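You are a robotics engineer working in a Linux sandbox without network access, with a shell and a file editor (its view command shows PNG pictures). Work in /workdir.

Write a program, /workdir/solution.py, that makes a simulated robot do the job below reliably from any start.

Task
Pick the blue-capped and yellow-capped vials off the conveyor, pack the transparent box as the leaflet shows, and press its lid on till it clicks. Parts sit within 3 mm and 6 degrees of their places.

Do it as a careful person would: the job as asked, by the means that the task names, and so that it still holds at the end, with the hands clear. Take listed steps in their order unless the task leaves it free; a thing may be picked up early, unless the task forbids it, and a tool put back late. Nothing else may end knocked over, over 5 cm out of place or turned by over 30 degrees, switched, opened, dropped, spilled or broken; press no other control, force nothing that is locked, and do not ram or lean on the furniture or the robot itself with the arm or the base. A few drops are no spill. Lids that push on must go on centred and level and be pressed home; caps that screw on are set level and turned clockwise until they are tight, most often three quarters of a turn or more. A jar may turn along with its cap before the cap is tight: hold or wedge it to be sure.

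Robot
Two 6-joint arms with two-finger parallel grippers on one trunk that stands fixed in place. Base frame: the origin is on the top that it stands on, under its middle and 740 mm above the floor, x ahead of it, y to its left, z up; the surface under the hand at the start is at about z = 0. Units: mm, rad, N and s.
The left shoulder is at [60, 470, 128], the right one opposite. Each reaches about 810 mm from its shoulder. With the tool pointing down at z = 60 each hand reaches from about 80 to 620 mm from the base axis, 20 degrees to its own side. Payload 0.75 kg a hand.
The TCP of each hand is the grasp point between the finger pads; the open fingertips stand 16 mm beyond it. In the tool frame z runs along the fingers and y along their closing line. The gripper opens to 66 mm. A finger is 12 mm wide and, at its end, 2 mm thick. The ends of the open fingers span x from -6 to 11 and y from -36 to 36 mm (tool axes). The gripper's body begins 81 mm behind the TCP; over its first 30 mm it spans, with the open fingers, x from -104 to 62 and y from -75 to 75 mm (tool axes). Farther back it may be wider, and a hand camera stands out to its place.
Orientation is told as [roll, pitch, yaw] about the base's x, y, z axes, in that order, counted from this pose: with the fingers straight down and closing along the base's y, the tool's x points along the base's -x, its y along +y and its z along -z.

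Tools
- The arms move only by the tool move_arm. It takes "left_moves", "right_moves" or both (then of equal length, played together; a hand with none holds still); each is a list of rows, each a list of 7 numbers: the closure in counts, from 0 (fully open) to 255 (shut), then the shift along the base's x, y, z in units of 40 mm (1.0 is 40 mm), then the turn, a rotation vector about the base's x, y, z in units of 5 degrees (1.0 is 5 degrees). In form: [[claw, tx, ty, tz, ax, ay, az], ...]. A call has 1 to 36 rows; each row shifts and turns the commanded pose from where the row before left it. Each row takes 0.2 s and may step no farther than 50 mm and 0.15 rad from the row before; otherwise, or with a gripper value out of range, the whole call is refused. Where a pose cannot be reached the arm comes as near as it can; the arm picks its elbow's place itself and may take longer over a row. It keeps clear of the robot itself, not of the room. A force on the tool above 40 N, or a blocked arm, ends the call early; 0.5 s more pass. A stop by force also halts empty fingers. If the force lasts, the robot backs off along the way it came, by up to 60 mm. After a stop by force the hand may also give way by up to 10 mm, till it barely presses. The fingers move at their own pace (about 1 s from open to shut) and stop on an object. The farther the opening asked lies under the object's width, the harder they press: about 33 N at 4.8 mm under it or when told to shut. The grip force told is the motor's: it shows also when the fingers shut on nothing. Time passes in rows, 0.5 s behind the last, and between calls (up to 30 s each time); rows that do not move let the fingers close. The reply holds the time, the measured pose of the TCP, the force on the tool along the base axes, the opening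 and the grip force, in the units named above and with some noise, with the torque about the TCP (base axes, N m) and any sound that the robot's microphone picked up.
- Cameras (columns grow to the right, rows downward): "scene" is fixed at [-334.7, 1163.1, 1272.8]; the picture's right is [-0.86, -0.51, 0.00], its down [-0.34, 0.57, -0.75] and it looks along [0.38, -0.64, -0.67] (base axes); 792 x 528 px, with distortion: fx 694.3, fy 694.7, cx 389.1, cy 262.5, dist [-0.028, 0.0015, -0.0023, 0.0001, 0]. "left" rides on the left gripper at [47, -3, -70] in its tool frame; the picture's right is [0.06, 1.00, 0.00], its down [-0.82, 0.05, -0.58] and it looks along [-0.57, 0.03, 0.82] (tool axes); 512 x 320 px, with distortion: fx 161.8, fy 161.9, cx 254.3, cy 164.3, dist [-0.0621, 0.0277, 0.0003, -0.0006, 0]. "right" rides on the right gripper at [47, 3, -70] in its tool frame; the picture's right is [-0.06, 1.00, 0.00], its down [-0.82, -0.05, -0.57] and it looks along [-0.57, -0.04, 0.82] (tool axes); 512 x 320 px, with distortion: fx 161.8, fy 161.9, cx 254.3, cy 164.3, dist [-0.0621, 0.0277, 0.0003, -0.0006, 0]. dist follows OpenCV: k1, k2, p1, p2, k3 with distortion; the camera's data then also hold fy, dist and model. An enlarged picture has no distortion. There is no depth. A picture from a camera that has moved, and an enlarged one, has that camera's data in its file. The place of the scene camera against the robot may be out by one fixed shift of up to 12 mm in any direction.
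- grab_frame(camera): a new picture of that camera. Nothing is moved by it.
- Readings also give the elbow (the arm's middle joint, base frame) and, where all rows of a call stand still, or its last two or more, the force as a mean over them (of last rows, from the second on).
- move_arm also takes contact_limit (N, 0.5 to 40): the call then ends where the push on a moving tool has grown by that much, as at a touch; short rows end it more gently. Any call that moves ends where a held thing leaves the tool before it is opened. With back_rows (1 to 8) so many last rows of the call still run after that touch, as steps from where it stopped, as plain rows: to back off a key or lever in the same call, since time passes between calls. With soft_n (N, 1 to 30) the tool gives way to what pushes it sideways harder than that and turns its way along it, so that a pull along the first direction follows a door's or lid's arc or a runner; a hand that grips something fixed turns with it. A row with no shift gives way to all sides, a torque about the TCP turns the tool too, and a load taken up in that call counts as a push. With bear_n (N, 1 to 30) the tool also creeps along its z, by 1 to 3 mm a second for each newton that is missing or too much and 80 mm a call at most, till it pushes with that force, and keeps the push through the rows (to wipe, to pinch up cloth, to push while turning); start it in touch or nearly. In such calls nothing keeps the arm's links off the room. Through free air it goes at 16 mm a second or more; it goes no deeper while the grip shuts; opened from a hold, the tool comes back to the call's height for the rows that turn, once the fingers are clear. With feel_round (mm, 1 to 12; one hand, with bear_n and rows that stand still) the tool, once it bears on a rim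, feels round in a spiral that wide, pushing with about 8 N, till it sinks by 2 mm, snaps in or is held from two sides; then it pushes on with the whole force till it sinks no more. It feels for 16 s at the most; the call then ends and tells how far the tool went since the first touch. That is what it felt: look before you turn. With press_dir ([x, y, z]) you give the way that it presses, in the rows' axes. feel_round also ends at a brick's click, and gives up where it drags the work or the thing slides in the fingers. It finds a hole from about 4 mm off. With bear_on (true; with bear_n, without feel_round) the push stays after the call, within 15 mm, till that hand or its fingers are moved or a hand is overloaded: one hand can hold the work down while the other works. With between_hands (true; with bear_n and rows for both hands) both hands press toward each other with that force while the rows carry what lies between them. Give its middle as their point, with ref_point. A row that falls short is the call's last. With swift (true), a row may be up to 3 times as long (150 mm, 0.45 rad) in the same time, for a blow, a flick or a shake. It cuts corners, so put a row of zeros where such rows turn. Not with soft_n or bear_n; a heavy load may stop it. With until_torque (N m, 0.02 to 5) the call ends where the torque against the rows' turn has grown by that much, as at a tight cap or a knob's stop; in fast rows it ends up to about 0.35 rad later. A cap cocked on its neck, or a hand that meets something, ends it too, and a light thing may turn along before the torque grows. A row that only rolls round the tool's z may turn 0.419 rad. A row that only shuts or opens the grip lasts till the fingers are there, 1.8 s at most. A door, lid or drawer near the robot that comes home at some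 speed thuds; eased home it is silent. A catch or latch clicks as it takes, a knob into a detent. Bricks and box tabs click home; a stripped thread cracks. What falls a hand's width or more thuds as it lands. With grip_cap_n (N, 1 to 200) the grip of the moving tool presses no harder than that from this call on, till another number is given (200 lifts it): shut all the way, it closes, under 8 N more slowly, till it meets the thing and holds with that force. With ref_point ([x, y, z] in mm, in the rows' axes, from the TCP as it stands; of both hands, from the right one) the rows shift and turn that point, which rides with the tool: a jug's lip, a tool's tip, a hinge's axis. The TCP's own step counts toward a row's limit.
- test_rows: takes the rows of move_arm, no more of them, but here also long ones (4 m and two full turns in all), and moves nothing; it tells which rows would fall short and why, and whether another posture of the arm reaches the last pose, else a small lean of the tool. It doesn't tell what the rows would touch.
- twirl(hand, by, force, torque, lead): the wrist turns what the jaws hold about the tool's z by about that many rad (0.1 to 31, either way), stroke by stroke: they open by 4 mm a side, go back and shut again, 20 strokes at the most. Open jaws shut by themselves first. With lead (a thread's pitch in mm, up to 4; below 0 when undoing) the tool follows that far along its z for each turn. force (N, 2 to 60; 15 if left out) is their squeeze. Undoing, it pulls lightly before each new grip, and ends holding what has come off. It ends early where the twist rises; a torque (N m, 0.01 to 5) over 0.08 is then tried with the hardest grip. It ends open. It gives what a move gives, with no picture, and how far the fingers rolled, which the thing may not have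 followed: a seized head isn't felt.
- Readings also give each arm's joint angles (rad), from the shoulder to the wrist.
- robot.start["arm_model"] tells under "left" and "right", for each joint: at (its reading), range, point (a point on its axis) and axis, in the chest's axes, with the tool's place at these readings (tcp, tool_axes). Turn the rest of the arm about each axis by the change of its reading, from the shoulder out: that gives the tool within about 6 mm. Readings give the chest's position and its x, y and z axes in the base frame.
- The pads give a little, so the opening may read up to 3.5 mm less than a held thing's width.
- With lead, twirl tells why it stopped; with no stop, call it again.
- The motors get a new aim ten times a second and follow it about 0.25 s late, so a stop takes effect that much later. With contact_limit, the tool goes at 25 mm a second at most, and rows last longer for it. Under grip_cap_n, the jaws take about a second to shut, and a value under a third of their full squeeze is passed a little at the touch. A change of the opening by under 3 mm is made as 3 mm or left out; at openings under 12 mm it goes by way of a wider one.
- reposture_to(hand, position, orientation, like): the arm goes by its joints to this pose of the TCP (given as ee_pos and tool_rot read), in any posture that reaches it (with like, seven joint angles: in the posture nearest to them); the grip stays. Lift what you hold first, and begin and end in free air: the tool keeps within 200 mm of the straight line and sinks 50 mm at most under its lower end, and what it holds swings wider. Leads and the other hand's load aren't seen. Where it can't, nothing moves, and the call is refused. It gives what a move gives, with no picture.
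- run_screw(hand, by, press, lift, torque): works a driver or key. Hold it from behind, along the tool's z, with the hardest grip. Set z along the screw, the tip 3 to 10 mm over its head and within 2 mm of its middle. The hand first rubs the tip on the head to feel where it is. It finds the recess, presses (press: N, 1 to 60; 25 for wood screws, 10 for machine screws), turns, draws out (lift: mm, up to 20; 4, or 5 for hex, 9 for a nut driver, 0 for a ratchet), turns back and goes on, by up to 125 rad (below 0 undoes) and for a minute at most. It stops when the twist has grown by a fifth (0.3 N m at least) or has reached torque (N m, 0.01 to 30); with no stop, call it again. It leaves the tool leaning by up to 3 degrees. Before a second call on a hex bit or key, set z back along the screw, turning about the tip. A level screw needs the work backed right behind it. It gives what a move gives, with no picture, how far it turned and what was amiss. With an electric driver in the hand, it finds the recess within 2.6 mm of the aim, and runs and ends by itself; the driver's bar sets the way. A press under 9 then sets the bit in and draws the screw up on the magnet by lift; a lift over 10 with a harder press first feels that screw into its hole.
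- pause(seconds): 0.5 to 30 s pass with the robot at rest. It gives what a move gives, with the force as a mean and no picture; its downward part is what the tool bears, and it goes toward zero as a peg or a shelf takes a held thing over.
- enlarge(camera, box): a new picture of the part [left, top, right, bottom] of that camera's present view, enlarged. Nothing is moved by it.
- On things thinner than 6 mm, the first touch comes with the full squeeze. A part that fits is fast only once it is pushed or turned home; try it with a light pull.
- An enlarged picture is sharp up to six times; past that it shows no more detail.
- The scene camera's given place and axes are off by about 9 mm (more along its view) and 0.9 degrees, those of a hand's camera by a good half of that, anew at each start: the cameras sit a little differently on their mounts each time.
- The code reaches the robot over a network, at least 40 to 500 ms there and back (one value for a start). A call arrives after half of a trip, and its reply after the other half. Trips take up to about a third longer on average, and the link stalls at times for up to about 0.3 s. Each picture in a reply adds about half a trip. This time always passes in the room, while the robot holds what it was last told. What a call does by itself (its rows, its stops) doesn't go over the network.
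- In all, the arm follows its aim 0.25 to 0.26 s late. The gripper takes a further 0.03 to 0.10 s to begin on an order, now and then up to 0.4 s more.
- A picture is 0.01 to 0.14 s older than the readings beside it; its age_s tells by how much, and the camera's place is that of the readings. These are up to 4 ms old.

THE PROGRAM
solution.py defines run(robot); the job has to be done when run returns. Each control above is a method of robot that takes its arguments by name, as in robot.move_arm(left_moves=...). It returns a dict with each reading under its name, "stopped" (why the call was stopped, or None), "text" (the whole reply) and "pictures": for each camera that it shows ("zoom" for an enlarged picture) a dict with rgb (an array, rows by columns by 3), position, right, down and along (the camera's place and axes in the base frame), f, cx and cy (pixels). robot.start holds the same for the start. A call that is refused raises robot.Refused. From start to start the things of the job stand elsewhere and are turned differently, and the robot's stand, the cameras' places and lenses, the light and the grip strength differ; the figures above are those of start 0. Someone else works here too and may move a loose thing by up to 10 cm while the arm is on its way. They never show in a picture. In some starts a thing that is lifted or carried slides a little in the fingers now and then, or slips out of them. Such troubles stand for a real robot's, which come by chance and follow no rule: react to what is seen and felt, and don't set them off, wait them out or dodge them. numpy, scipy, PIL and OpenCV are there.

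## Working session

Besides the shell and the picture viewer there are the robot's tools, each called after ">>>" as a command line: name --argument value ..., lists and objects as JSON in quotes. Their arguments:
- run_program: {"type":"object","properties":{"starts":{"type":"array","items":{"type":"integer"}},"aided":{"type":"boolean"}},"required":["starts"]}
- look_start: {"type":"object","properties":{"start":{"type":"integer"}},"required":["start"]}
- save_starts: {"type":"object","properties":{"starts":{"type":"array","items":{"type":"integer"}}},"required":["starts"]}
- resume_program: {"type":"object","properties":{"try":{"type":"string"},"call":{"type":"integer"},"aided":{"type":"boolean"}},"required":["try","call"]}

Start 0 reads:
time: 0.0
left_ee_pos: [319.6, 270.0, 291.9]
left_tool_rot: [0.005, 0.007, -0.002]
left_ft_force: [0.3, 0.5, -0.3]
left_ft_torque: [-0.05, 0.0, 0.01]
left_gripper_width: 65.9
left_grip_force: 0.1
left_joint angles: [0.656, -0.08, 0.0, 1.449, 0.0, 1.782, 0.653]
left_elbow: [88.1, 448.1, 432.1]
right_ee_pos: [350.0, -56.2, 220.7]
right_tool_rot: [-0.012, 0.007, 0.002]
right_ft_force: [-0.8, 0.5, 0.3]
right_ft_torque: [-0.01, 0.0, -0.03]
right_gripper_width: 65.9
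right_grip_force: 0.1
right_joint angles: [0.96, 0.6, 0.0, 0.705, 0.0, 1.85, 0.958]
right_elbow: [185.2, -291.0, 341.9]
chest position: [0.0, -0.1, 128.1]
chest axes: [[1.0, -0.0002, 0.0], [0.0002, 1.0, 0.0], [0.0, 0.0, 1.0]]
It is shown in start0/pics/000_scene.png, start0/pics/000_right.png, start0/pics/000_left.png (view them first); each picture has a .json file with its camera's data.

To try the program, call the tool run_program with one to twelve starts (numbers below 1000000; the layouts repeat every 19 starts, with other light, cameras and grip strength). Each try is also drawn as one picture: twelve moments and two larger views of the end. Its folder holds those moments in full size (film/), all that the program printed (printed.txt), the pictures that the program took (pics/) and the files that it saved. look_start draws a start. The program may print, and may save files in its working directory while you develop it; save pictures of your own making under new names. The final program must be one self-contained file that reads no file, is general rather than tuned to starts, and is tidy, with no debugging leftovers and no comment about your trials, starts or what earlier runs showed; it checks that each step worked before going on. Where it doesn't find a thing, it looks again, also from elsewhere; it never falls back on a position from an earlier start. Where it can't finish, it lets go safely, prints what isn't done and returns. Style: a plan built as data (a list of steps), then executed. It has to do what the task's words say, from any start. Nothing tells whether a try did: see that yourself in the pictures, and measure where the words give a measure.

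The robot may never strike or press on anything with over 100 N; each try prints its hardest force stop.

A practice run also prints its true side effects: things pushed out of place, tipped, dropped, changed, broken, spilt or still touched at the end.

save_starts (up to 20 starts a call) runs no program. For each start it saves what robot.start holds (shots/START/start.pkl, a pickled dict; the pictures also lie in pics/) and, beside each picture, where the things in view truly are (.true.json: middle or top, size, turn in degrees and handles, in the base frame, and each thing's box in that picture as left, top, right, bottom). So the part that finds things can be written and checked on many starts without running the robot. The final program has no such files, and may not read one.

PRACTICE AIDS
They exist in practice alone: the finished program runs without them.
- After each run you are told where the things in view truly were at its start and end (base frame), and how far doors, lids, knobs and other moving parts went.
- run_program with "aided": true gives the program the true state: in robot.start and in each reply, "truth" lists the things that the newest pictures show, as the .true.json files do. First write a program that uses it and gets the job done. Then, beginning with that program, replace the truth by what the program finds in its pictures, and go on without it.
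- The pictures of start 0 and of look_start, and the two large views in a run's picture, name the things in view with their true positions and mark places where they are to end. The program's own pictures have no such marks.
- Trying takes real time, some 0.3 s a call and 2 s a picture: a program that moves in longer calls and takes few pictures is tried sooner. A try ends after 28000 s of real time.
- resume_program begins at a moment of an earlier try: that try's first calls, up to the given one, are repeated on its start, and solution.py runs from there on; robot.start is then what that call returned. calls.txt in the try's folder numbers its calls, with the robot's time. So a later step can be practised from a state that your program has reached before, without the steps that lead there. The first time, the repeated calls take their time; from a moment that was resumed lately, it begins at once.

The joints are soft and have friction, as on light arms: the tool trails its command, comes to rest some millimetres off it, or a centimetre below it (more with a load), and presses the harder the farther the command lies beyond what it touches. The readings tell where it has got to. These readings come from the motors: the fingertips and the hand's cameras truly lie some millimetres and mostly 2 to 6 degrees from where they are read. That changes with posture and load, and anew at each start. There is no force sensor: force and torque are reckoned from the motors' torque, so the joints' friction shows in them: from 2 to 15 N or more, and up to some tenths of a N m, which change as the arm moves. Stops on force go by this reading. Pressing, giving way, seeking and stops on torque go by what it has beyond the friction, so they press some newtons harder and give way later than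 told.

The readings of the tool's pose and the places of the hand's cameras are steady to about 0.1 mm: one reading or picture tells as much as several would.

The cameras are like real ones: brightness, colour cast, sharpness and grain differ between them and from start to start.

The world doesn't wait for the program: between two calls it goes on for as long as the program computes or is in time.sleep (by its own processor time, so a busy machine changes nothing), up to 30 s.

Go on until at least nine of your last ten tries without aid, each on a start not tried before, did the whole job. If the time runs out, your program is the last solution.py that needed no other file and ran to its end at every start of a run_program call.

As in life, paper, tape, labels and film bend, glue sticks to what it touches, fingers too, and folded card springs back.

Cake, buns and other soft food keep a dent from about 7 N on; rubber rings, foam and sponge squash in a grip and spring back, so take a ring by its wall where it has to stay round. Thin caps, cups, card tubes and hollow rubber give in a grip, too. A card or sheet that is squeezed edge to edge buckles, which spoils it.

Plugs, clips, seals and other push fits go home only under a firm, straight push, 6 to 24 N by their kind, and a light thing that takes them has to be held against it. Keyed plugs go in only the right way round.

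```bash
cd /workdir; ls -laR . | head -50; cat start0/pics/*.json; nproc; free -g; python3 -c "import cv2, numpy, scipy; print(cv2.__version__, numpy.__version__, scipy.__version__)"
```

```text
.:
total 16
drwxr-xr-x  4 agent agent 4096 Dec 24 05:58 .
drwxr-xr-x 22 root  root  4096 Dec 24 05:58 ..
drwxr-xr-x  2 agent agent 4096 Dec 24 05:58 pics
drwxr-xr-x  3 agent agent 4096 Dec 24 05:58 start0

./pics:
total 8
drwxr-xr-x 2 agent agent 4096 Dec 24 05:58 .
drwxr-xr-x 4 agent agent 4096 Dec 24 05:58 ..

./start0:
total 12
drwxr-xr-x 3 agent agent 4096 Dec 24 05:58 .
drwxr-xr-x 4 agent agent 4096 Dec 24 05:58 ..
drwxr-xr-x 2 agent agent 4096 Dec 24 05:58 pics

./start0/pics:
total 1068
drwxr-xr-x 2 agent agent   4096 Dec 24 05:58 .
drwxr-xr-x 3 agent agent   4096 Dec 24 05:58 ..
-rw-r--r-- 1 agent agent    272 Jan  1  1970 000_left.json
-rw-r--r-- 1 agent agent 231011 Jan  1  1970 000_left.png
-rw-r--r-- 1 agent agent    275 Jan  1  1970 000_right.json
-rw-r--r-- 1 agent agent 234265 Jan  1  1970 000_right.png
-rw-r--r-- 1 agent agent    276 Jan  1  1970 000_scene.json
-rw-r--r-- 1 agent agent 599479 Jan  1  1970 000_scene.png
{"position": [272.3, 267.6, 362.7], "right": [-0.0572, 0.9983, 0.0081], "down": [0.8209, 0.0424, 0.5695], "along": [0.5682, 0.0393, -0.822], "f": 161.8, "cx": 254.3, "cy": 164.3, "fy": 161.9, "dist": [-0.0621, 0.0277, 0.0003, -0.0006, 0], "model": "radial", "age_s": 0.12}{"position": [303.2, -52.4, 289.9], "right": [0.0586, 0.9982, -0.0116], "down": [0.8213, -0.0417, 0.569], "along": [0.5674, -0.0429, -0.8223], "f": 161.8, "cx": 254.3, "cy": 164.3, "fy": 161.9, "dist": [-0.0621, 0.0277, 0.0003, -0.0006, 0], "model": "radial", "age_s": 0.126}{"position": [-334.7, 1163.1, 1272.8], "right": [-0.8607, -0.5091, 0.0], "down": [-0.3396, 0.5741, -0.7451],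 "along": [0.3793, -0.6413, -0.667], "f": 694.3, "cx": 389.1, "cy": 262.5, "fy": 694.7, "dist": [-0.028, 0.0015, -0.0023, 0.0001, 0], "model": "radial", "age_s": 0.137}2
               total        used        free      shared  buff/cache   available
Mem:               3           0           3           0           0           3
Swap:              0           0           0
4.12.0 2.3.5 1.16.1
```

View /workdir/start0/pics/000_scene.png

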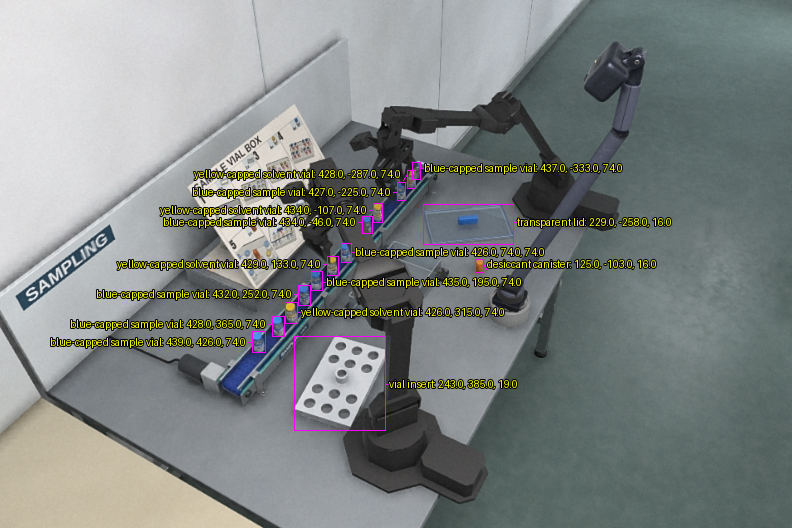

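View /workdir/start0/pics/000_right.png

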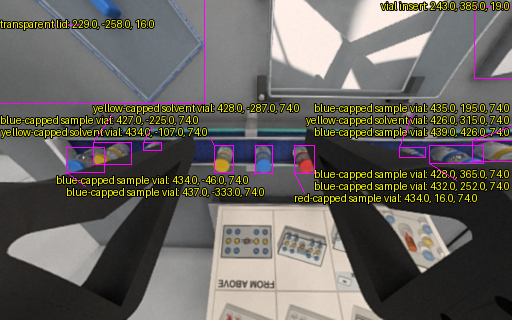

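View /workdir/start0/pics/000_left.png

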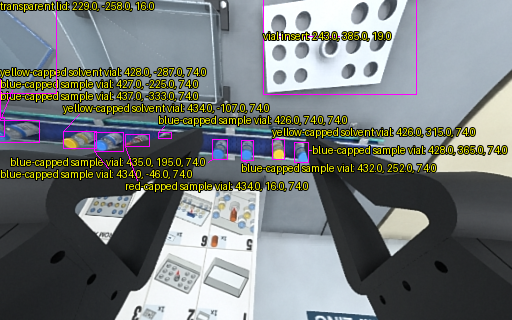

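>>> save_starts --starts '[0,1,2,3,4,5,6,7,8,9,10,11,12,13,14,15,16,17,18]'

```text
shots/0: start.pkl, pics/000_scene.true.json, pics/000_right.true.json, pics/000_left.true.json
shots/1: start.pkl, pics/000_scene.true.json, pics/000_right.true.json, pics/000_left.true.json
shots/2: start.pkl, pics/000_scene.true.json, pics/000_right.true.json, pics/000_left.true.json
shots/3: start.pkl, pics/000_scene.true.json, pics/000_right.true.json, pics/000_left.true.json
shots/4: start.pkl, pics/000_scene.true.json, pics/000_right.true.json, pics/000_left.true.json
shots/5: start.pkl, pics/000_scene.true.json, pics/000_right.true.json, pics/000_left.true.json
shots/6: start.pkl, pics/000_scene.true.json, pics/000_right.true.json, pics/000_left.true.json
shots/7: start.pkl, pics/000_scene.true.json, pics/000_right.true.json, pics/000_left.true.json
shots/8: start.pkl, pics/000_scene.true.json, pics/000_right.true.json, pics/000_left.true.json
shots/9: start.pkl, pics/000_scene.true.json, pics/000_right.true.json, pics/000_left.true.json
shots/10: start.pkl, pics/000_scene.true.json, pics/000_right.true.json, pics/000_left.true.json
shots/11: start.pkl, pics/000_scene.true.json, pics/000_right.true.json, pics/000_left.true.json
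shots/12: start.pkl, pics/000_scene.true.json, pics/000_right.true.json, pics/000_left.true.json
shots/13: start.pkl, pics/000_scene.true.json, pics/000_right.true.json, pics/000_left.true.json
shots/14: start.pkl, pics/000_scene.true.json, pics/000_right.true.json, pics/000_left.true.json
shots/15: start.pkl, pics/000_scene.true.json, pics/000_right.true.json, pics/000_left.true.json
shots/16: start.pkl, pics/000_scene.true.json, pics/000_right.true.json, pics/000_left.true.json
shots/17: start.pkl, pics/000_scene.true.json, pics/000_right.true.json, pics/000_left.true.json
shots/18: start.pkl, pics/000_scene.true.json, pics/000_right.true.json, pics/000_left.true.json
```

>>> look_start --start 1

```text
time: 0.0
left_ee_pos: [346.7, 234.5, 248.9]
left_tool_rot: [0.007, 0.009, -0.002]
left_ft_force: [1.1, 0.5, -0.2]
left_ft_torque: [0.06, 0.03, -0.01]
left_gripper_width: 66.0
left_grip_force: 0.0
left_joint angles: [0.688, 0.049, 0.0, 1.442, 0.0, 1.662, 0.686]
left_elbow: [117.0, 422.8, 425.1]
right_ee_pos: [340.0, -97.6, 221.6]
right_tool_rot: [-0.01, 0.009, 0.002]
right_ft_force: [-0.8, -0.3, -0.3]
right_ft_torque: [0.01, 0.02, 0.01]
right_gripper_width: 66.0
right_grip_force: 0.0
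right_joint angles: [0.925, 0.4, 0.0, 1.038, 0.0, 1.717, 0.923]
right_elbow: [162.9, -333.2, 381.1]
chest position: [-0.0, 0.0, 127.8]
chest axes: [[1.0, -0.0002, 0.0], [0.0002, 1.0, 0.0], [0.0, 0.0, 1.0]]
pictures: runs/002_start1/pics/000_scene.png, runs/002_start1/pics/000_right.png, runs/002_start1/pics/000_left.png
```

```bash
cd /workdir; ls -R shots/0; cat shots/0/pics/000_scene.true.json; echo; python3 -c "
import pickle
d=pickle.load(open('shots/0/start.pkl','rb'))
for k,v in d.items():
    if k=='pictures':
        for c,p in v.items(): print(c,{a:(b if a!='rgb' else b.shape) for a,b in p.items()})
    else: print(k,':',v)
"
```

```text
shots/0:
pics
start.pkl

shots/0/pics:
000_left.json
000_left.png
000_left.true.json
000_right.json
000_right.png
000_right.true.json
000_scene.json
000_scene.png
000_scene.true.json
{"time_s": 0.0, "things": [{"name": "vial insert", "centre": [243.0, 385.0, 19.0], "size": [223.0, 133.0, 38.0], "yaw": 99.0, "tilt": 0, "foot_top_z": [0.0, 38.0], "box": [294, 336, 385, 430]}, {"name": "blue-capped sample vial", "centre": [439.0, 426.0, 74.0], "size": [24.0, 24.0, 48.0], "yaw": -99.0, "tilt": 0, "foot_top_z": [50.0, 98.0], "box": [252, 331, 265, 352]}, {"name": "blue-capped sample vial", "centre": [428.0, 365.0, 74.0], "size": [24.0, 24.0, 48.0], "yaw": -101.0, "tilt": 0, "foot_top_z": [50.0, 98.0], "box": [272, 316, 284, 336]}, {"name": "yellow-capped solvent vial", "centre": [426.0, 315.0, 74.0], "size": [24.0, 24.0, 48.0], "yaw": -135.0, "tilt": 0, "foot_top_z": [50.0, 98.0], "box": [285, 302, 297, 323]}, {"name": "blue-capped sample vial", "centre": [432.0, 252.0, 74.0], "size": [24.0, 24.0, 48.0], "yaw": -117.0, "tilt": 0, "foot_top_z": [50.0, 98.0], "box": [298, 285, 310, 305]}, {"name": "blue-capped sample vial", "centre":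 [435.0, 195.0, 74.0], "size": [24.0, 24.0, 48.0], "yaw": -50.0, "tilt": 0, "foot_top_z": [50.0, 98.0], "box": [311, 271, 322, 290]}, {"name": "yellow-capped solvent vial", "centre": [429.0, 133.0, 74.0], "size": [24.0, 24.0, 48.0], "yaw": -91.0, "tilt": 0, "foot_top_z": [50.0, 98.0], "box": [327, 256, 338, 275]}, {"name": "blue-capped sample vial", "centre": [426.0, 74.0, 74.0], "size": [24.0, 24.0, 48.0], "yaw": -84.0, "tilt": 0, "foot_top_z": [50.0, 98.0], "box": [341, 243, 351, 262]}, {"name": "blue-capped sample vial", "centre": [434.0, -46.0, 74.0], "size": [24.0, 24.0, 48.0], "yaw": -117.0, "tilt": 0, "foot_top_z": [50.0, 98.0], "box": [362, 216, 372, 233]}, {"name": "yellow-capped solvent vial", "centre": [434.0, -107.0, 74.0], "size": [24.0, 24.0, 48.0], "yaw": -138.0, "tilt": 0, "foot_top_z": [50.0, 98.0], "box": [373, 203, 382, 222]}, {"name": "blue-capped sample vial", "centre": [437.0, -333.0, 74.0], "size": [24.0, 24.0, 48.0], "yaw": 63.0, "tilt": 0, "foot_top_z": [50.0, 98.0], "box": [412, 162, 420, 179]}, {"name": "blue-capped sample vial", "centre": [427.0, -225.0, 74.0], "size": [24.0, 24.0, 48.0], "yaw": -108.0, "tilt": 0, "foot_top_z": [50.0, 98.0], "box": [397, 182, 405, 200]}, {"name": "yellow-capped solvent vial", "centre": [428.0, -287.0, 74.0], "size": [24.0, 24.0, 48.0], "yaw": -125.0, "tilt": 0, "foot_top_z": [50.0, 98.0], "box": [407, 170, 415, 188]}, {"name": "desiccant canister", "centre": [125.0, -103.0, 16.0], "size": [19.0, 19.0, 32.0], "yaw": 106.0, "tilt": 0, "foot_top_z": [0.0, 32.0], "box": [475, 259, 483, 272]}, {"name": "transparent lid", "centre": [229.0, -258.0, 16.0], "size": [232.0, 142.0, 31.0], "yaw": -143.0, "tilt": 0, "foot_top_z": [0.0, 31.0], "box": [423, 204, 513, 244]}, {"name": "red-capped sample vial", "centre": [434.0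, 16.0, 74.0], "size": [24.0, 24.0, 48.0], "yaw": -134.0, "tilt": 0, "foot_top_z": [50.0, 98.0]}]}
stopped : None
text : time: 0.0
left_ee_pos: [319.6, 270.0, 291.9]
left_tool_rot: [0.005, 0.007, -0.002]
left_ft_force: [0.3, 0.5, -0.3]
left_ft_torque: [-0.05, 0.0, 0.01]
left_gripper_width: 65.9
left_grip_force: 0.1
left_joint angles: [0.656, -0.08, 0.0, 1.449, 0.0, 1.782, 0.653]
left_elbow: [88.1, 448.1, 432.1]
right_ee_pos: [350.0, -56.2, 220.7]
right_tool_rot: [-0.012, 0.007, 0.002]
right_ft_force: [-0.8, 0.5, 0.3]
right_ft_torque: [-0.01, 0.0, -0.03]
right_gripper_width: 65.9
right_grip_force: 0.1
right_joint angles: [0.96, 0.6, 0.0, 0.705, 0.0, 1.85, 0.958]
right_elbow: [185.2, -291.0, 341.9]
chest position: [0.0, -0.1, 128.1]
chest axes: [[1.0, -0.0002, 0.0], [0.0002, 1.0, 0.0], [0.0, 0.0, 1.0]]
time : 0.0
left_ee_pos : [319.6, 270.0, 291.9]
left_tool_rot : [0.005, 0.007, -0.002]
left_ft_force : [0.3, 0.5, -0.3]
left_ft_torque : [-0.05, 0.0, 0.01]
left_gripper_width : 65.9
left_grip_force : 0.1
left_joint angles : [0.656, -0.08, 0.0, 1.449, 0.0, 1.782, 0.653]
left_elbow : [88.1, 448.1, 432.1]
right_ee_pos : [350.0, -56.2, 220.7]
right_tool_rot : [-0.012, 0.007, 0.002]
right_ft_force : [-0.8, 0.5, 0.3]
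right_ft_torque : [-0.01, 0.0, -0.03]
right_gripper_width : 65.9
right_grip_force : 0.1
right_joint angles : [0.96, 0.6, 0.0, 0.705, 0.0, 1.85, 0.958]
right_elbow : [185.2, -291.0, 341.9]
chest position : [0.0, -0.1, 128.1]
chest axes : [[1.0, -0.0002, 0.0], [0.0002, 1.0, 0.0], [0.0, 0.0, 1.0]]
scene {'position': array([-334.7, 1163.1, 1272.8]), 'right': array([-0.8607, -0.5091,  0.    ]), 'down': array([-0.3396,  0.5741, -0.7451]), 'along': array([ 0.3793, -0.6413, -0.667 ]), 'f': 694.3, 'cx': 389.1, 'cy': 262.5, 'fy': 694.7, 'dist': array([-0.028 ,  0.0015, -0.0023,  0.0001,  0.    ]), 'model': 'radial', 'age_s': 0.137, 'rgb': (528, 792, 3)}
right {'position': array([303.2, -52.4, 289.9]), 'right': array([ 0.0586,  0.9982, -0.0116]), 'down': array([ 0.8213, -0.0417,  0.569 ]), 'along': array([ 0.5674, -0.0429, -0.8223]), 'f': 161.8, 'cx': 254.3, 'cy': 164.3, 'fy': 161.9, 'dist': array([-0.0621,  0.0277,  0.0003, -0.0006,  0.    ]), 'model': 'radial', 'age_s': 0.126, 'rgb': (320, 512, 3)}
left {'position': array([272.3, 267.6, 362.7]), 'right': array([-0.0572,  0.9983,  0.0081]), 'down': array([0.8209, 0.0424, 0.5695]), 'along': array([ 0.5682,  0.0393, -0.822 ]), 'f': 161.8, 'cx': 254.3, 'cy': 164.3, 'fy': 161.9, 'dist': array([-0.0621,  0.0277,  0.0003, -0.0006,  0.    ]), 'model': 'radial', 'age_s': 0.12, 'rgb': (320, 512, 3)}
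arm_model : {'left': {'at': [0.65659, -0.07959, 0.0, 1.4495, -0.00035, 1.78111, 0.65363], 'range': [[-3.05433, 3.05433], [-1.81514, 1.22173], [0.0, 0.0], [0.03491, 3.10669], [-3.05433, 3.05433], [-1.8326, 2.19911], [-3.05433, 3.05433]], 'point': [[60.0, 470.0, -48.0], [60.0, 470.0, 0.0], [60.0, 470.0, 0.0], [88.1, 448.3, 303.8], [243.4, 328.7, 343.7], [321.0, 268.9, 363.7], [320.2, 269.5, 258.9]], 'axis': [[0.0, 0.0, -1.0], [0.6104, 0.7921, 0.0], [0.0, 0.0, 0.0], [0.6104, 0.7921, 0.0], [-0.7762, 0.5982, -0.1995], [0.6104, 0.7921, 0.0003], [0.0074, -0.0061, 1.0]], 'slides': [False, False, False, False, False, False, False], 'tcp': [319.6, 270.1, 163.9], 'tool_axes': [[-1.0, 0.0021, 0.0066], [0.0022, 1.0, 0.0061], [-0.0066, 0.0061, -1.0]]}, 'right': {'at': [0.95993, 0.60074, 0.0, 0.70546, -0.00052, 1.85075, 0.95731], 'range': [[-3.05433, 3.05433], [-1.81514, 1.22173], [0.0, 0.0], [0.03491, 3.10669], [-3.05433, 3.05433], [-1.8326, 2.19911], [-3.05433, 3.05433]], 'point': [[60.0, -470.0, -48.0], [60.0, -470.0, 0.0], [60.0, -470.0, 0.0], [185.5, -290.9, 213.8], [296.2, -132.7, 266.1], [351.5, -53.7, 292.3], [350.7, -55.0, 187.5]], 'axis': [[0.0, 0.0, 1.0], [-0.8191, 0.5736, 0.0], [0.0, 0.0, 0.0], [-0.8191, 0.5736, 0.0], [0.5537, 0.7906, 0.2614], [-0.819, 0.5737, -0.0006], [-0.0084, -0.013, -0.9999]], 'slides': [False, False, False, False, False, False, False], 'tcp': [350.0, -56.3, 92.6], 'tool_axes': [[-1.0, -0.0016, 0.0076], [-0.0017, 0.9999, -0.013], [-0.0076, -0.013, -0.9999]]}}
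```

View /workdir/runs/002_start1/pics/000_scene.png

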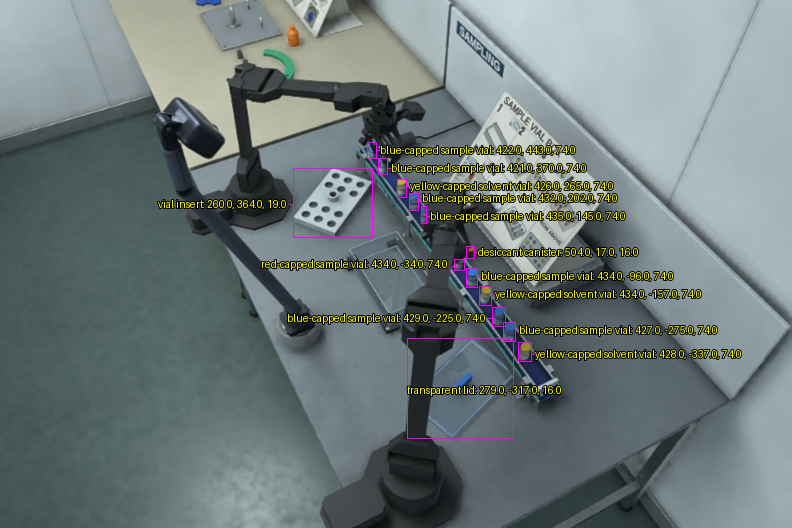

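```bash
cd /workdir; mkdir -p tmp; cat > tools_common.py <<'E'
import pickle, json, numpy as np, cv2
def load(s): return pickle.load(open(f'/workdir/shots/{s}/start.pkl','rb'))
def truth(s):
    out={}
    L=[]
    for c in ('scene','left','right'):
        for t in json.load(open(f'/workdir/shots/{s}/pics/000_{c}.true.json'))['things']:
            k=(t['name'],tuple(t['centre']))
            if k not in out: out[k]=t
    return list(out.values())
E
python3 -c "
from tools_common import *
for s in range(19):
    d=load(s); T=truth(s)
    p=d['pictures']['scene']
    print('==',s,p['position'],round(p['f']),p['rgb'].shape,d['left_ee_pos'],d['right_ee_pos'],d['chest position'], d['arm_model']['left']['point'][1])
    for t in T:
        if 'capped' not in t['name']: print('   ',t['name'],t['centre'],t['size'],t['yaw'],{k:v for k,v in t.items() if k not in('name','centre','size','yaw','box','tilt','foot_top_z')})
    v=sorted([t for t in T if 'capped' in t['name']],key=lambda t:t['centre'][1])
    print('   ',' '.join('%s(%d,%d)'%(t['name'][0],t['centre'][0],t['centre'][1]) for t in v), set(t['centre'][2] for t in v))
ims=[load(s)['pictures']['scene']['rgb'] for s in range(19)]
for k in range(0,19,4):
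    g=ims[k:k+4]
    while len(g)<4: g.append(g[0]*0)
    cv2.imwrite(f'tmp/sc{k}.png',np.vstack([np.hstack(g[:2]),np.hstack(g[2:])])[:,:,::-1])
"
```

```text
== 0 [-334.7 1163.1 1272.8] 694 (528, 792, 3) [319.6, 270.0, 291.9] [350.0, -56.2, 220.7] [0.0, -0.1, 128.1] [60.0, 470.0, 0.0]
    vial insert [243.0, 385.0, 19.0] [223.0, 133.0, 38.0] 99.0 {}
    desiccant canister [125.0, -103.0, 16.0] [19.0, 19.0, 32.0] 106.0 {}
    transparent lid [229.0, -258.0, 16.0] [232.0, 142.0, 31.0] -143.0 {}
    b(437,-333) y(428,-287) b(427,-225) y(434,-107) b(434,-46) r(434,16) b(426,74) y(429,133) b(435,195) b(432,252) y(426,315) b(428,365) b(439,426) {74.0}
== 1 [-246.7 -952.9 1441.4] 694 (528, 792, 3) [346.7, 234.5, 248.9] [340.0, -97.6, 221.6] [-0.0, 0.0, 127.8] [60.0, 470.0, 0.0]
    vial insert [260.0, 364.0, 19.0] [223.0, 133.0, 38.0] 36.0 {}
    desiccant canister [504.0, 17.0, 16.0] [19.0, 19.0, 32.0] -151.0 {}
    transparent lid [279.0, -317.0, 16.0] [232.0, 142.0, 31.0] -162.0 {}
    y(428,-337) b(427,-275) b(429,-225) y(434,-157) b(434,-96) r(434,-34) b(430,25) y(429,83) b(435,145) b(432,202) y(426,265) b(421,370) b(422,443) {74.0}
== 2 [-116.1  403.4  858.1] 490 (528, 792, 3) [287.9, 39.6, 264.7] [272.9, -226.0, 309.6] [-0.1, -0.2, 128.2] [60.0, 470.0, 0.0]
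    vial insert [168.0, 186.0, 19.0] [223.0, 133.0, 38.0] 114.0 {}
    desiccant canister [485.0, -415.0, 16.0] [19.0, 19.0, 32.0] -62.0 {}
    transparent lid [254.0, -430.0, 16.0] [232.0, 142.0, 31.0] -28.0 {}
    y(424,-517) b(420,-474) b(430,-375) y(434,-307) b(434,-246) r(434,-184) b(435,-135) y(432,-84) b(435,-5) b(435,65) y(425,116) b(426,176) b(421,290) {74.0}
== 3 [-330.7  465.5  643.7] 613 (528, 792, 3) [332.1, 124.8, 270.4] [317.1, -158.4, 222.3] [0.1, 0.0, 128.0] [60.0, 470.0, 0.0]
    vial insert [214.0, 239.0, 19.0] [223.0, 133.0, 38.0] 165.0 {}
    desiccant canister [543.0, -113.0, 16.0] [19.0, 19.0, 32.0] -82.0 {}
    transparent lid [260.0, -489.0, 16.0] [232.0, 142.0, 31.0] 63.0 {}
    y(421,-443) b(438,-371) b(427,-325) y(434,-227) b(434,-146) r(434,-84) b(435,-17) y(429,33) b(435,95) b(432,152) y(425,215) b(426,276) b(430,346) {74.0}
== 4 [-332.7 -755.6 1505.2] 694 (528, 792, 3) [326.5, 137.8, 221.4] [371.8, -191.2, 222.5] [-0.1, 0.2, 128.1] [60.0, 470.0, 0.0]
    vial insert [198.0, 255.0, 19.0] [223.0, 133.0, 38.0] 95.0 {}
    desiccant canister [149.0, 15.0, 16.0] [19.0, 19.0, 32.0] -5.0 {}
    transparent lid [257.0, -308.0, 16.0] [232.0, 142.0, 31.0] 10.0 {}
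    y(428,-387) b(427,-325) b(423,-268) y(434,-207) b(421,-129) r(434,-84) b(426,-26) y(429,33) b(435,95) b(432,152) y(439,202) b(426,276) b(439,355) {74.0}
== 5 [-505.8 -831.4 1536. ] 694 (528, 792, 3) [333.3, 120.5, 221.7] [326.7, -136.6, 222.6] [-0.1, 0.0, 127.9] [60.0, 470.0, 0.0]
    vial insert [161.0, 272.0, 19.0] [223.0, 133.0, 38.0] -50.0 {}
    desiccant canister [115.0, -60.0, 16.0] [19.0, 19.0, 32.0] 31.0 {}
    transparent lid [258.0, -425.0, 16.0] [232.0, 142.0, 31.0] -97.0 {}
    y(428,-387) b(430,-342) b(425,-266) y(434,-207) b(434,-146) r(434,-84) b(426,-26) y(429,33) b(435,95) b(432,152) b(426,276) b(433,333) y(426,379) {74.0}
== 6 [  69.  -846.3  450.1] 694 (528, 792, 3) [334.2, 118.3, 222.6] [320.3, -151.8, 268.1] [-0.1, -0.1, 128.1] [60.0, 470.0, 0.0]
    vial insert [68.0, 266.0, 19.0] [223.0, 133.0, 38.0] -31.0 {}
    desiccant canister [432.0, -135.0, 16.0] [19.0, 19.0, 32.0] 109.0 {}
    transparent lid [104.0, -279.0, 16.0] [232.0, 142.0, 31.0] -3.0 {}
    y(328,-387) b(327,-325) b(325,-266) y(334,-207) b(339,-154) r(334,-84) b(326,-26) y(329,33) b(335,95) b(331,160) y(325,215) b(320,346) b(339,408) {74.0}
== 7 [  17.7 -493.4  916.2] 574 (528, 792, 3) [324.7, 142.7, 222.0] [321.2, -148.7, 222.6] [-0.1, -0.3, 127.9] [60.0, 470.0, 0.0]
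    vial insert [161.0, 274.0, 19.0] [223.0, 133.0, 38.0] -144.0 {}
    desiccant canister [414.0, -354.0, 16.0] [19.0, 19.0, 32.0] 123.0 {}
    transparent lid [205.0, -272.0, 16.0] [232.0, 142.0, 31.0] 9.0 {}
    y(328,-387) b(327,-325) b(325,-266) y(334,-207) b(334,-146) r(334,-84) b(328,-31) y(329,33) b(335,95) b(332,152) y(325,215) b(339,291) b(335,366) {74.0}
== 8 [ -859.5 -1326.5  1491.2] 694 (528, 792, 3) [372.0, 192.2, 221.7] [321.2, -148.9, 221.8] [0.2, -0.2, 127.9] [60.0, 470.0, 0.0]
    vial insert [159.0, 291.0, 19.0] [223.0, 133.0, 38.0] 29.0 {}
    desiccant canister [115.0, -69.0, 16.0] [19.0, 19.0, 32.0] -60.0 {}
    transparent lid [106.0, -274.0, 16.0] [232.0, 142.0, 31.0] -25.0 {}
    y(382,-395) b(377,-275) b(375,-203) y(389,-141) b(384,-96) r(384,-34) b(376,24) y(379,83) b(385,145) y(390,266) b(371,352) b(380,407) b(385,456) {74.0}
== 9 [ -55.6 -570.7  794.4] 544 (528, 792, 3) [386.8, 292.2, 222.5] [352.8, -31.2, 220.5] [-0.1, -0.1, 128.0] [60.0, 470.0, 0.0]
    vial insert [182.0, 309.0, 19.0] [223.0, 133.0, 38.0] -15.0 {}
    desiccant canister [139.0, 92.0, 16.0] [19.0, 19.0, 32.0] -102.0 {}
    transparent lid [166.0, -270.0, 16.0] [232.0, 142.0, 31.0] -55.0 {}
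    y(429,-304) b(427,-225) b(425,-166) b(435,-96) r(434,16) b(426,74) y(429,133) y(422,178) b(432,252) y(425,316) b(435,374) b(421,423) b(424,470) {74.0}
== 10 [-269.7 -467.5  872.1] 592 (528, 792, 3) [338.1, 107.2, 247.3] [317.3, -158.2, 222.9] [0.0, 0.2, 128.0] [60.0, 470.0, 0.0]
    vial insert [130.0, 285.0, 19.0] [223.0, 133.0, 38.0] 149.0 {}
    desiccant canister [264.0, -179.0, 16.0] [19.0, 19.0, 32.0] -143.0 {}
    transparent lid [92.0, -272.0, 16.0] [232.0, 142.0, 31.0] -166.0 {}
    b(330,-456) y(328,-387) b(324,-254) y(334,-207) b(334,-146) r(334,-84) b(328,-15) y(329,33) b(335,95) b(332,152) y(325,215) b(322,323) b(336,374) {74.0}
== 11 [-75.  489.  863.9] 541 (528, 792, 3) [369.2, 197.9, 222.5] [344.2, -85.0, 220.9] [-0.0, 0.1, 128.0] [60.0, 470.0, 0.0]
    vial insert [195.0, 297.0, 19.0] [223.0, 133.0, 38.0] 10.0 {}
    desiccant canister [379.0, 32.0, 16.0] [19.0, 19.0, 32.0] -115.0 {}
    transparent lid [143.0, -256.0, 16.0] [232.0, 142.0, 31.0] -48.0 {}
    b(431,-395) y(428,-337) b(432,-222) y(434,-157) b(434,-96) r(434,-34) b(425,14) y(429,83) b(435,145) b(435,222) y(426,265) b(439,324) b(436,406) {74.0}
== 12 [-305.   788.4 1049.4] 694 (528, 792, 3) [344.9, 237.2, 250.2] [340.7, -97.3, 222.0] [-0.1, 0.1, 128.0] [60.0, 470.0, 0.0]
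    vial insert [274.0, 366.0, 19.0] [223.0, 133.0, 38.0] -179.0 {}
    desiccant canister [522.0, -36.0, 16.0] [19.0, 19.0, 32.0] 13.0 {}
    transparent lid [206.0, -254.0, 16.0] [232.0, 142.0, 31.0] -166.0 {}
    y(439,-363) y(428,-287) b(427,-225) b(429,-152) b(434,-46) r(434,16) b(430,90) y(429,133) b(424,205) b(425,266) y(426,315) b(440,397) b(428,511) {74.0}
== 13 [-421.8 -887.2 1379.8] 694 (528, 792, 3) [272.5, 227.2, 327.6] [348.5, -64.3, 220.8] [-0.0, 0.1, 127.9] [60.0, 470.0, 0.0]
    vial insert [249.0, 356.0, 19.0] [223.0, 133.0, 38.0] 177.0 {}
    desiccant canister [512.0, 13.0, 16.0] [19.0, 19.0, 32.0] 154.0 {}
    transparent lid [120.0, -290.0, 16.0] [232.0, 142.0, 31.0] -152.0 {}
    y(428,-287) b(427,-225) b(425,-166) y(434,-107) b(434,-46) r(434,16) b(426,74) y(429,133) b(424,175) b(432,252) y(426,315) b(426,376) b(429,487) {74.0}
== 14 [-335.2 1172.2 1336.7] 694 (528, 792, 3) [308.2, 175.4, 291.5] [331.0, -125.4, 221.8] [-0.1, 0.1, 127.9] [60.0, 470.0, 0.0]
    vial insert [41.0, 278.0, 19.0] [223.0, 133.0, 38.0] -17.0 {}
    desiccant canister [425.0, -215.0, 16.0] [19.0, 19.0, 32.0] 78.0 {}
    transparent lid [147.0, -254.0, 16.0] [232.0, 142.0, 31.0] -93.0 {}
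    y(372,-389) b(377,-275) b(380,-224) y(384,-157) b(384,-96) r(384,-34) b(376,43) y(372,100) b(385,145) b(382,202) y(389,280) b(387,398) b(387,455) {74.0}
== 15 [ -78.7 -384.1 1030.4] 586 (528, 792, 3) [388.5, 320.5, 222.8] [395.8, -470.0, 204.6] [-0.1, 0.1, 128.0] [60.0, 470.0, 0.0]
    vial insert [221.0, 542.0, 19.0] [223.0, 133.0, 38.0] 80.0 {}
    desiccant canister [93.0, 148.0, 16.0] [19.0, 19.0, 32.0] 2.0 {}
    transparent lid [136.0, -196.0, 16.0] [232.0, 142.0, 31.0] -131.0 {}
    y(438,-290) b(427,-175) b(437,-114) y(434,-57) b(428,22) r(434,66) b(425,118) y(429,183) b(439,235) b(432,302) y(425,366) b(429,411) b(426,536) {74.0}
== 16 [-508.8 -706.6 1402.6] 694 (528, 792, 3) [344.1, 238.1, 222.9] [351.3, -45.7, 220.5] [0.0, -0.2, 128.2] [60.0, 470.0, 0.0]
    vial insert [292.0, 389.0, 19.0] [223.0, 133.0, 38.0] 84.0 {}
    desiccant canister [271.0, -94.0, 16.0] [19.0, 19.0, 32.0] -74.0 {}
    transparent lid [171.0, -246.0, 16.0] [232.0, 142.0, 31.0] 149.0 {}
    b(430,-347) y(428,-287) b(440,-235) y(434,-107) b(434,-46) r(434,16) b(426,74) y(429,133) b(435,195) b(424,269) y(426,315) b(426,376) b(438,463) {74.0}
== 17 [-615.7  986.5 1351. ] 694 (528, 792, 3) [356.9, 406.4, 284.6] [352.5, -38.5, 220.6] [-0.1, 0.2, 128.2] [60.0, 470.0, 0.0]
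    vial insert [243.0, 459.0, 19.0] [223.0, 133.0, 38.0] -124.0 {}
    desiccant canister [62.0, 138.0, 16.0] [19.0, 19.0, 32.0] -164.0 {}
    transparent lid [156.0, -262.0, 16.0] [232.0, 142.0, 31.0] -69.0 {}
    y(420,-242) b(427,-175) b(436,-129) y(434,-57) b(421,1) r(434,66) b(432,113) y(429,183) b(438,257) b(432,302) y(426,365) b(420,418) b(438,492) {74.0}
== 18 [-128.4   91.1 1034.2] 528 (528, 792, 3) [311.4, 168.5, 265.6] [329.9, -130.2, 246.8] [0.1, -0.1, 128.0] [60.0, 470.0, 0.0]
    vial insert [127.0, 235.0, 19.0] [223.0, 133.0, 38.0] -65.0 {}
    desiccant canister [297.0, -186.0, 16.0] [19.0, 19.0, 32.0] 4.0 {}
    transparent lid [267.0, -340.0, 16.0] [232.0, 142.0, 31.0] 151.0 {}
    y(428,-387) b(427,-325) b(428,-278) y(434,-207) b(434,-146) r(434,-84) b(426,-26) y(429,33) b(421,82) b(432,152) b(436,265) b(435,325) y(421,383) {74.0}
```

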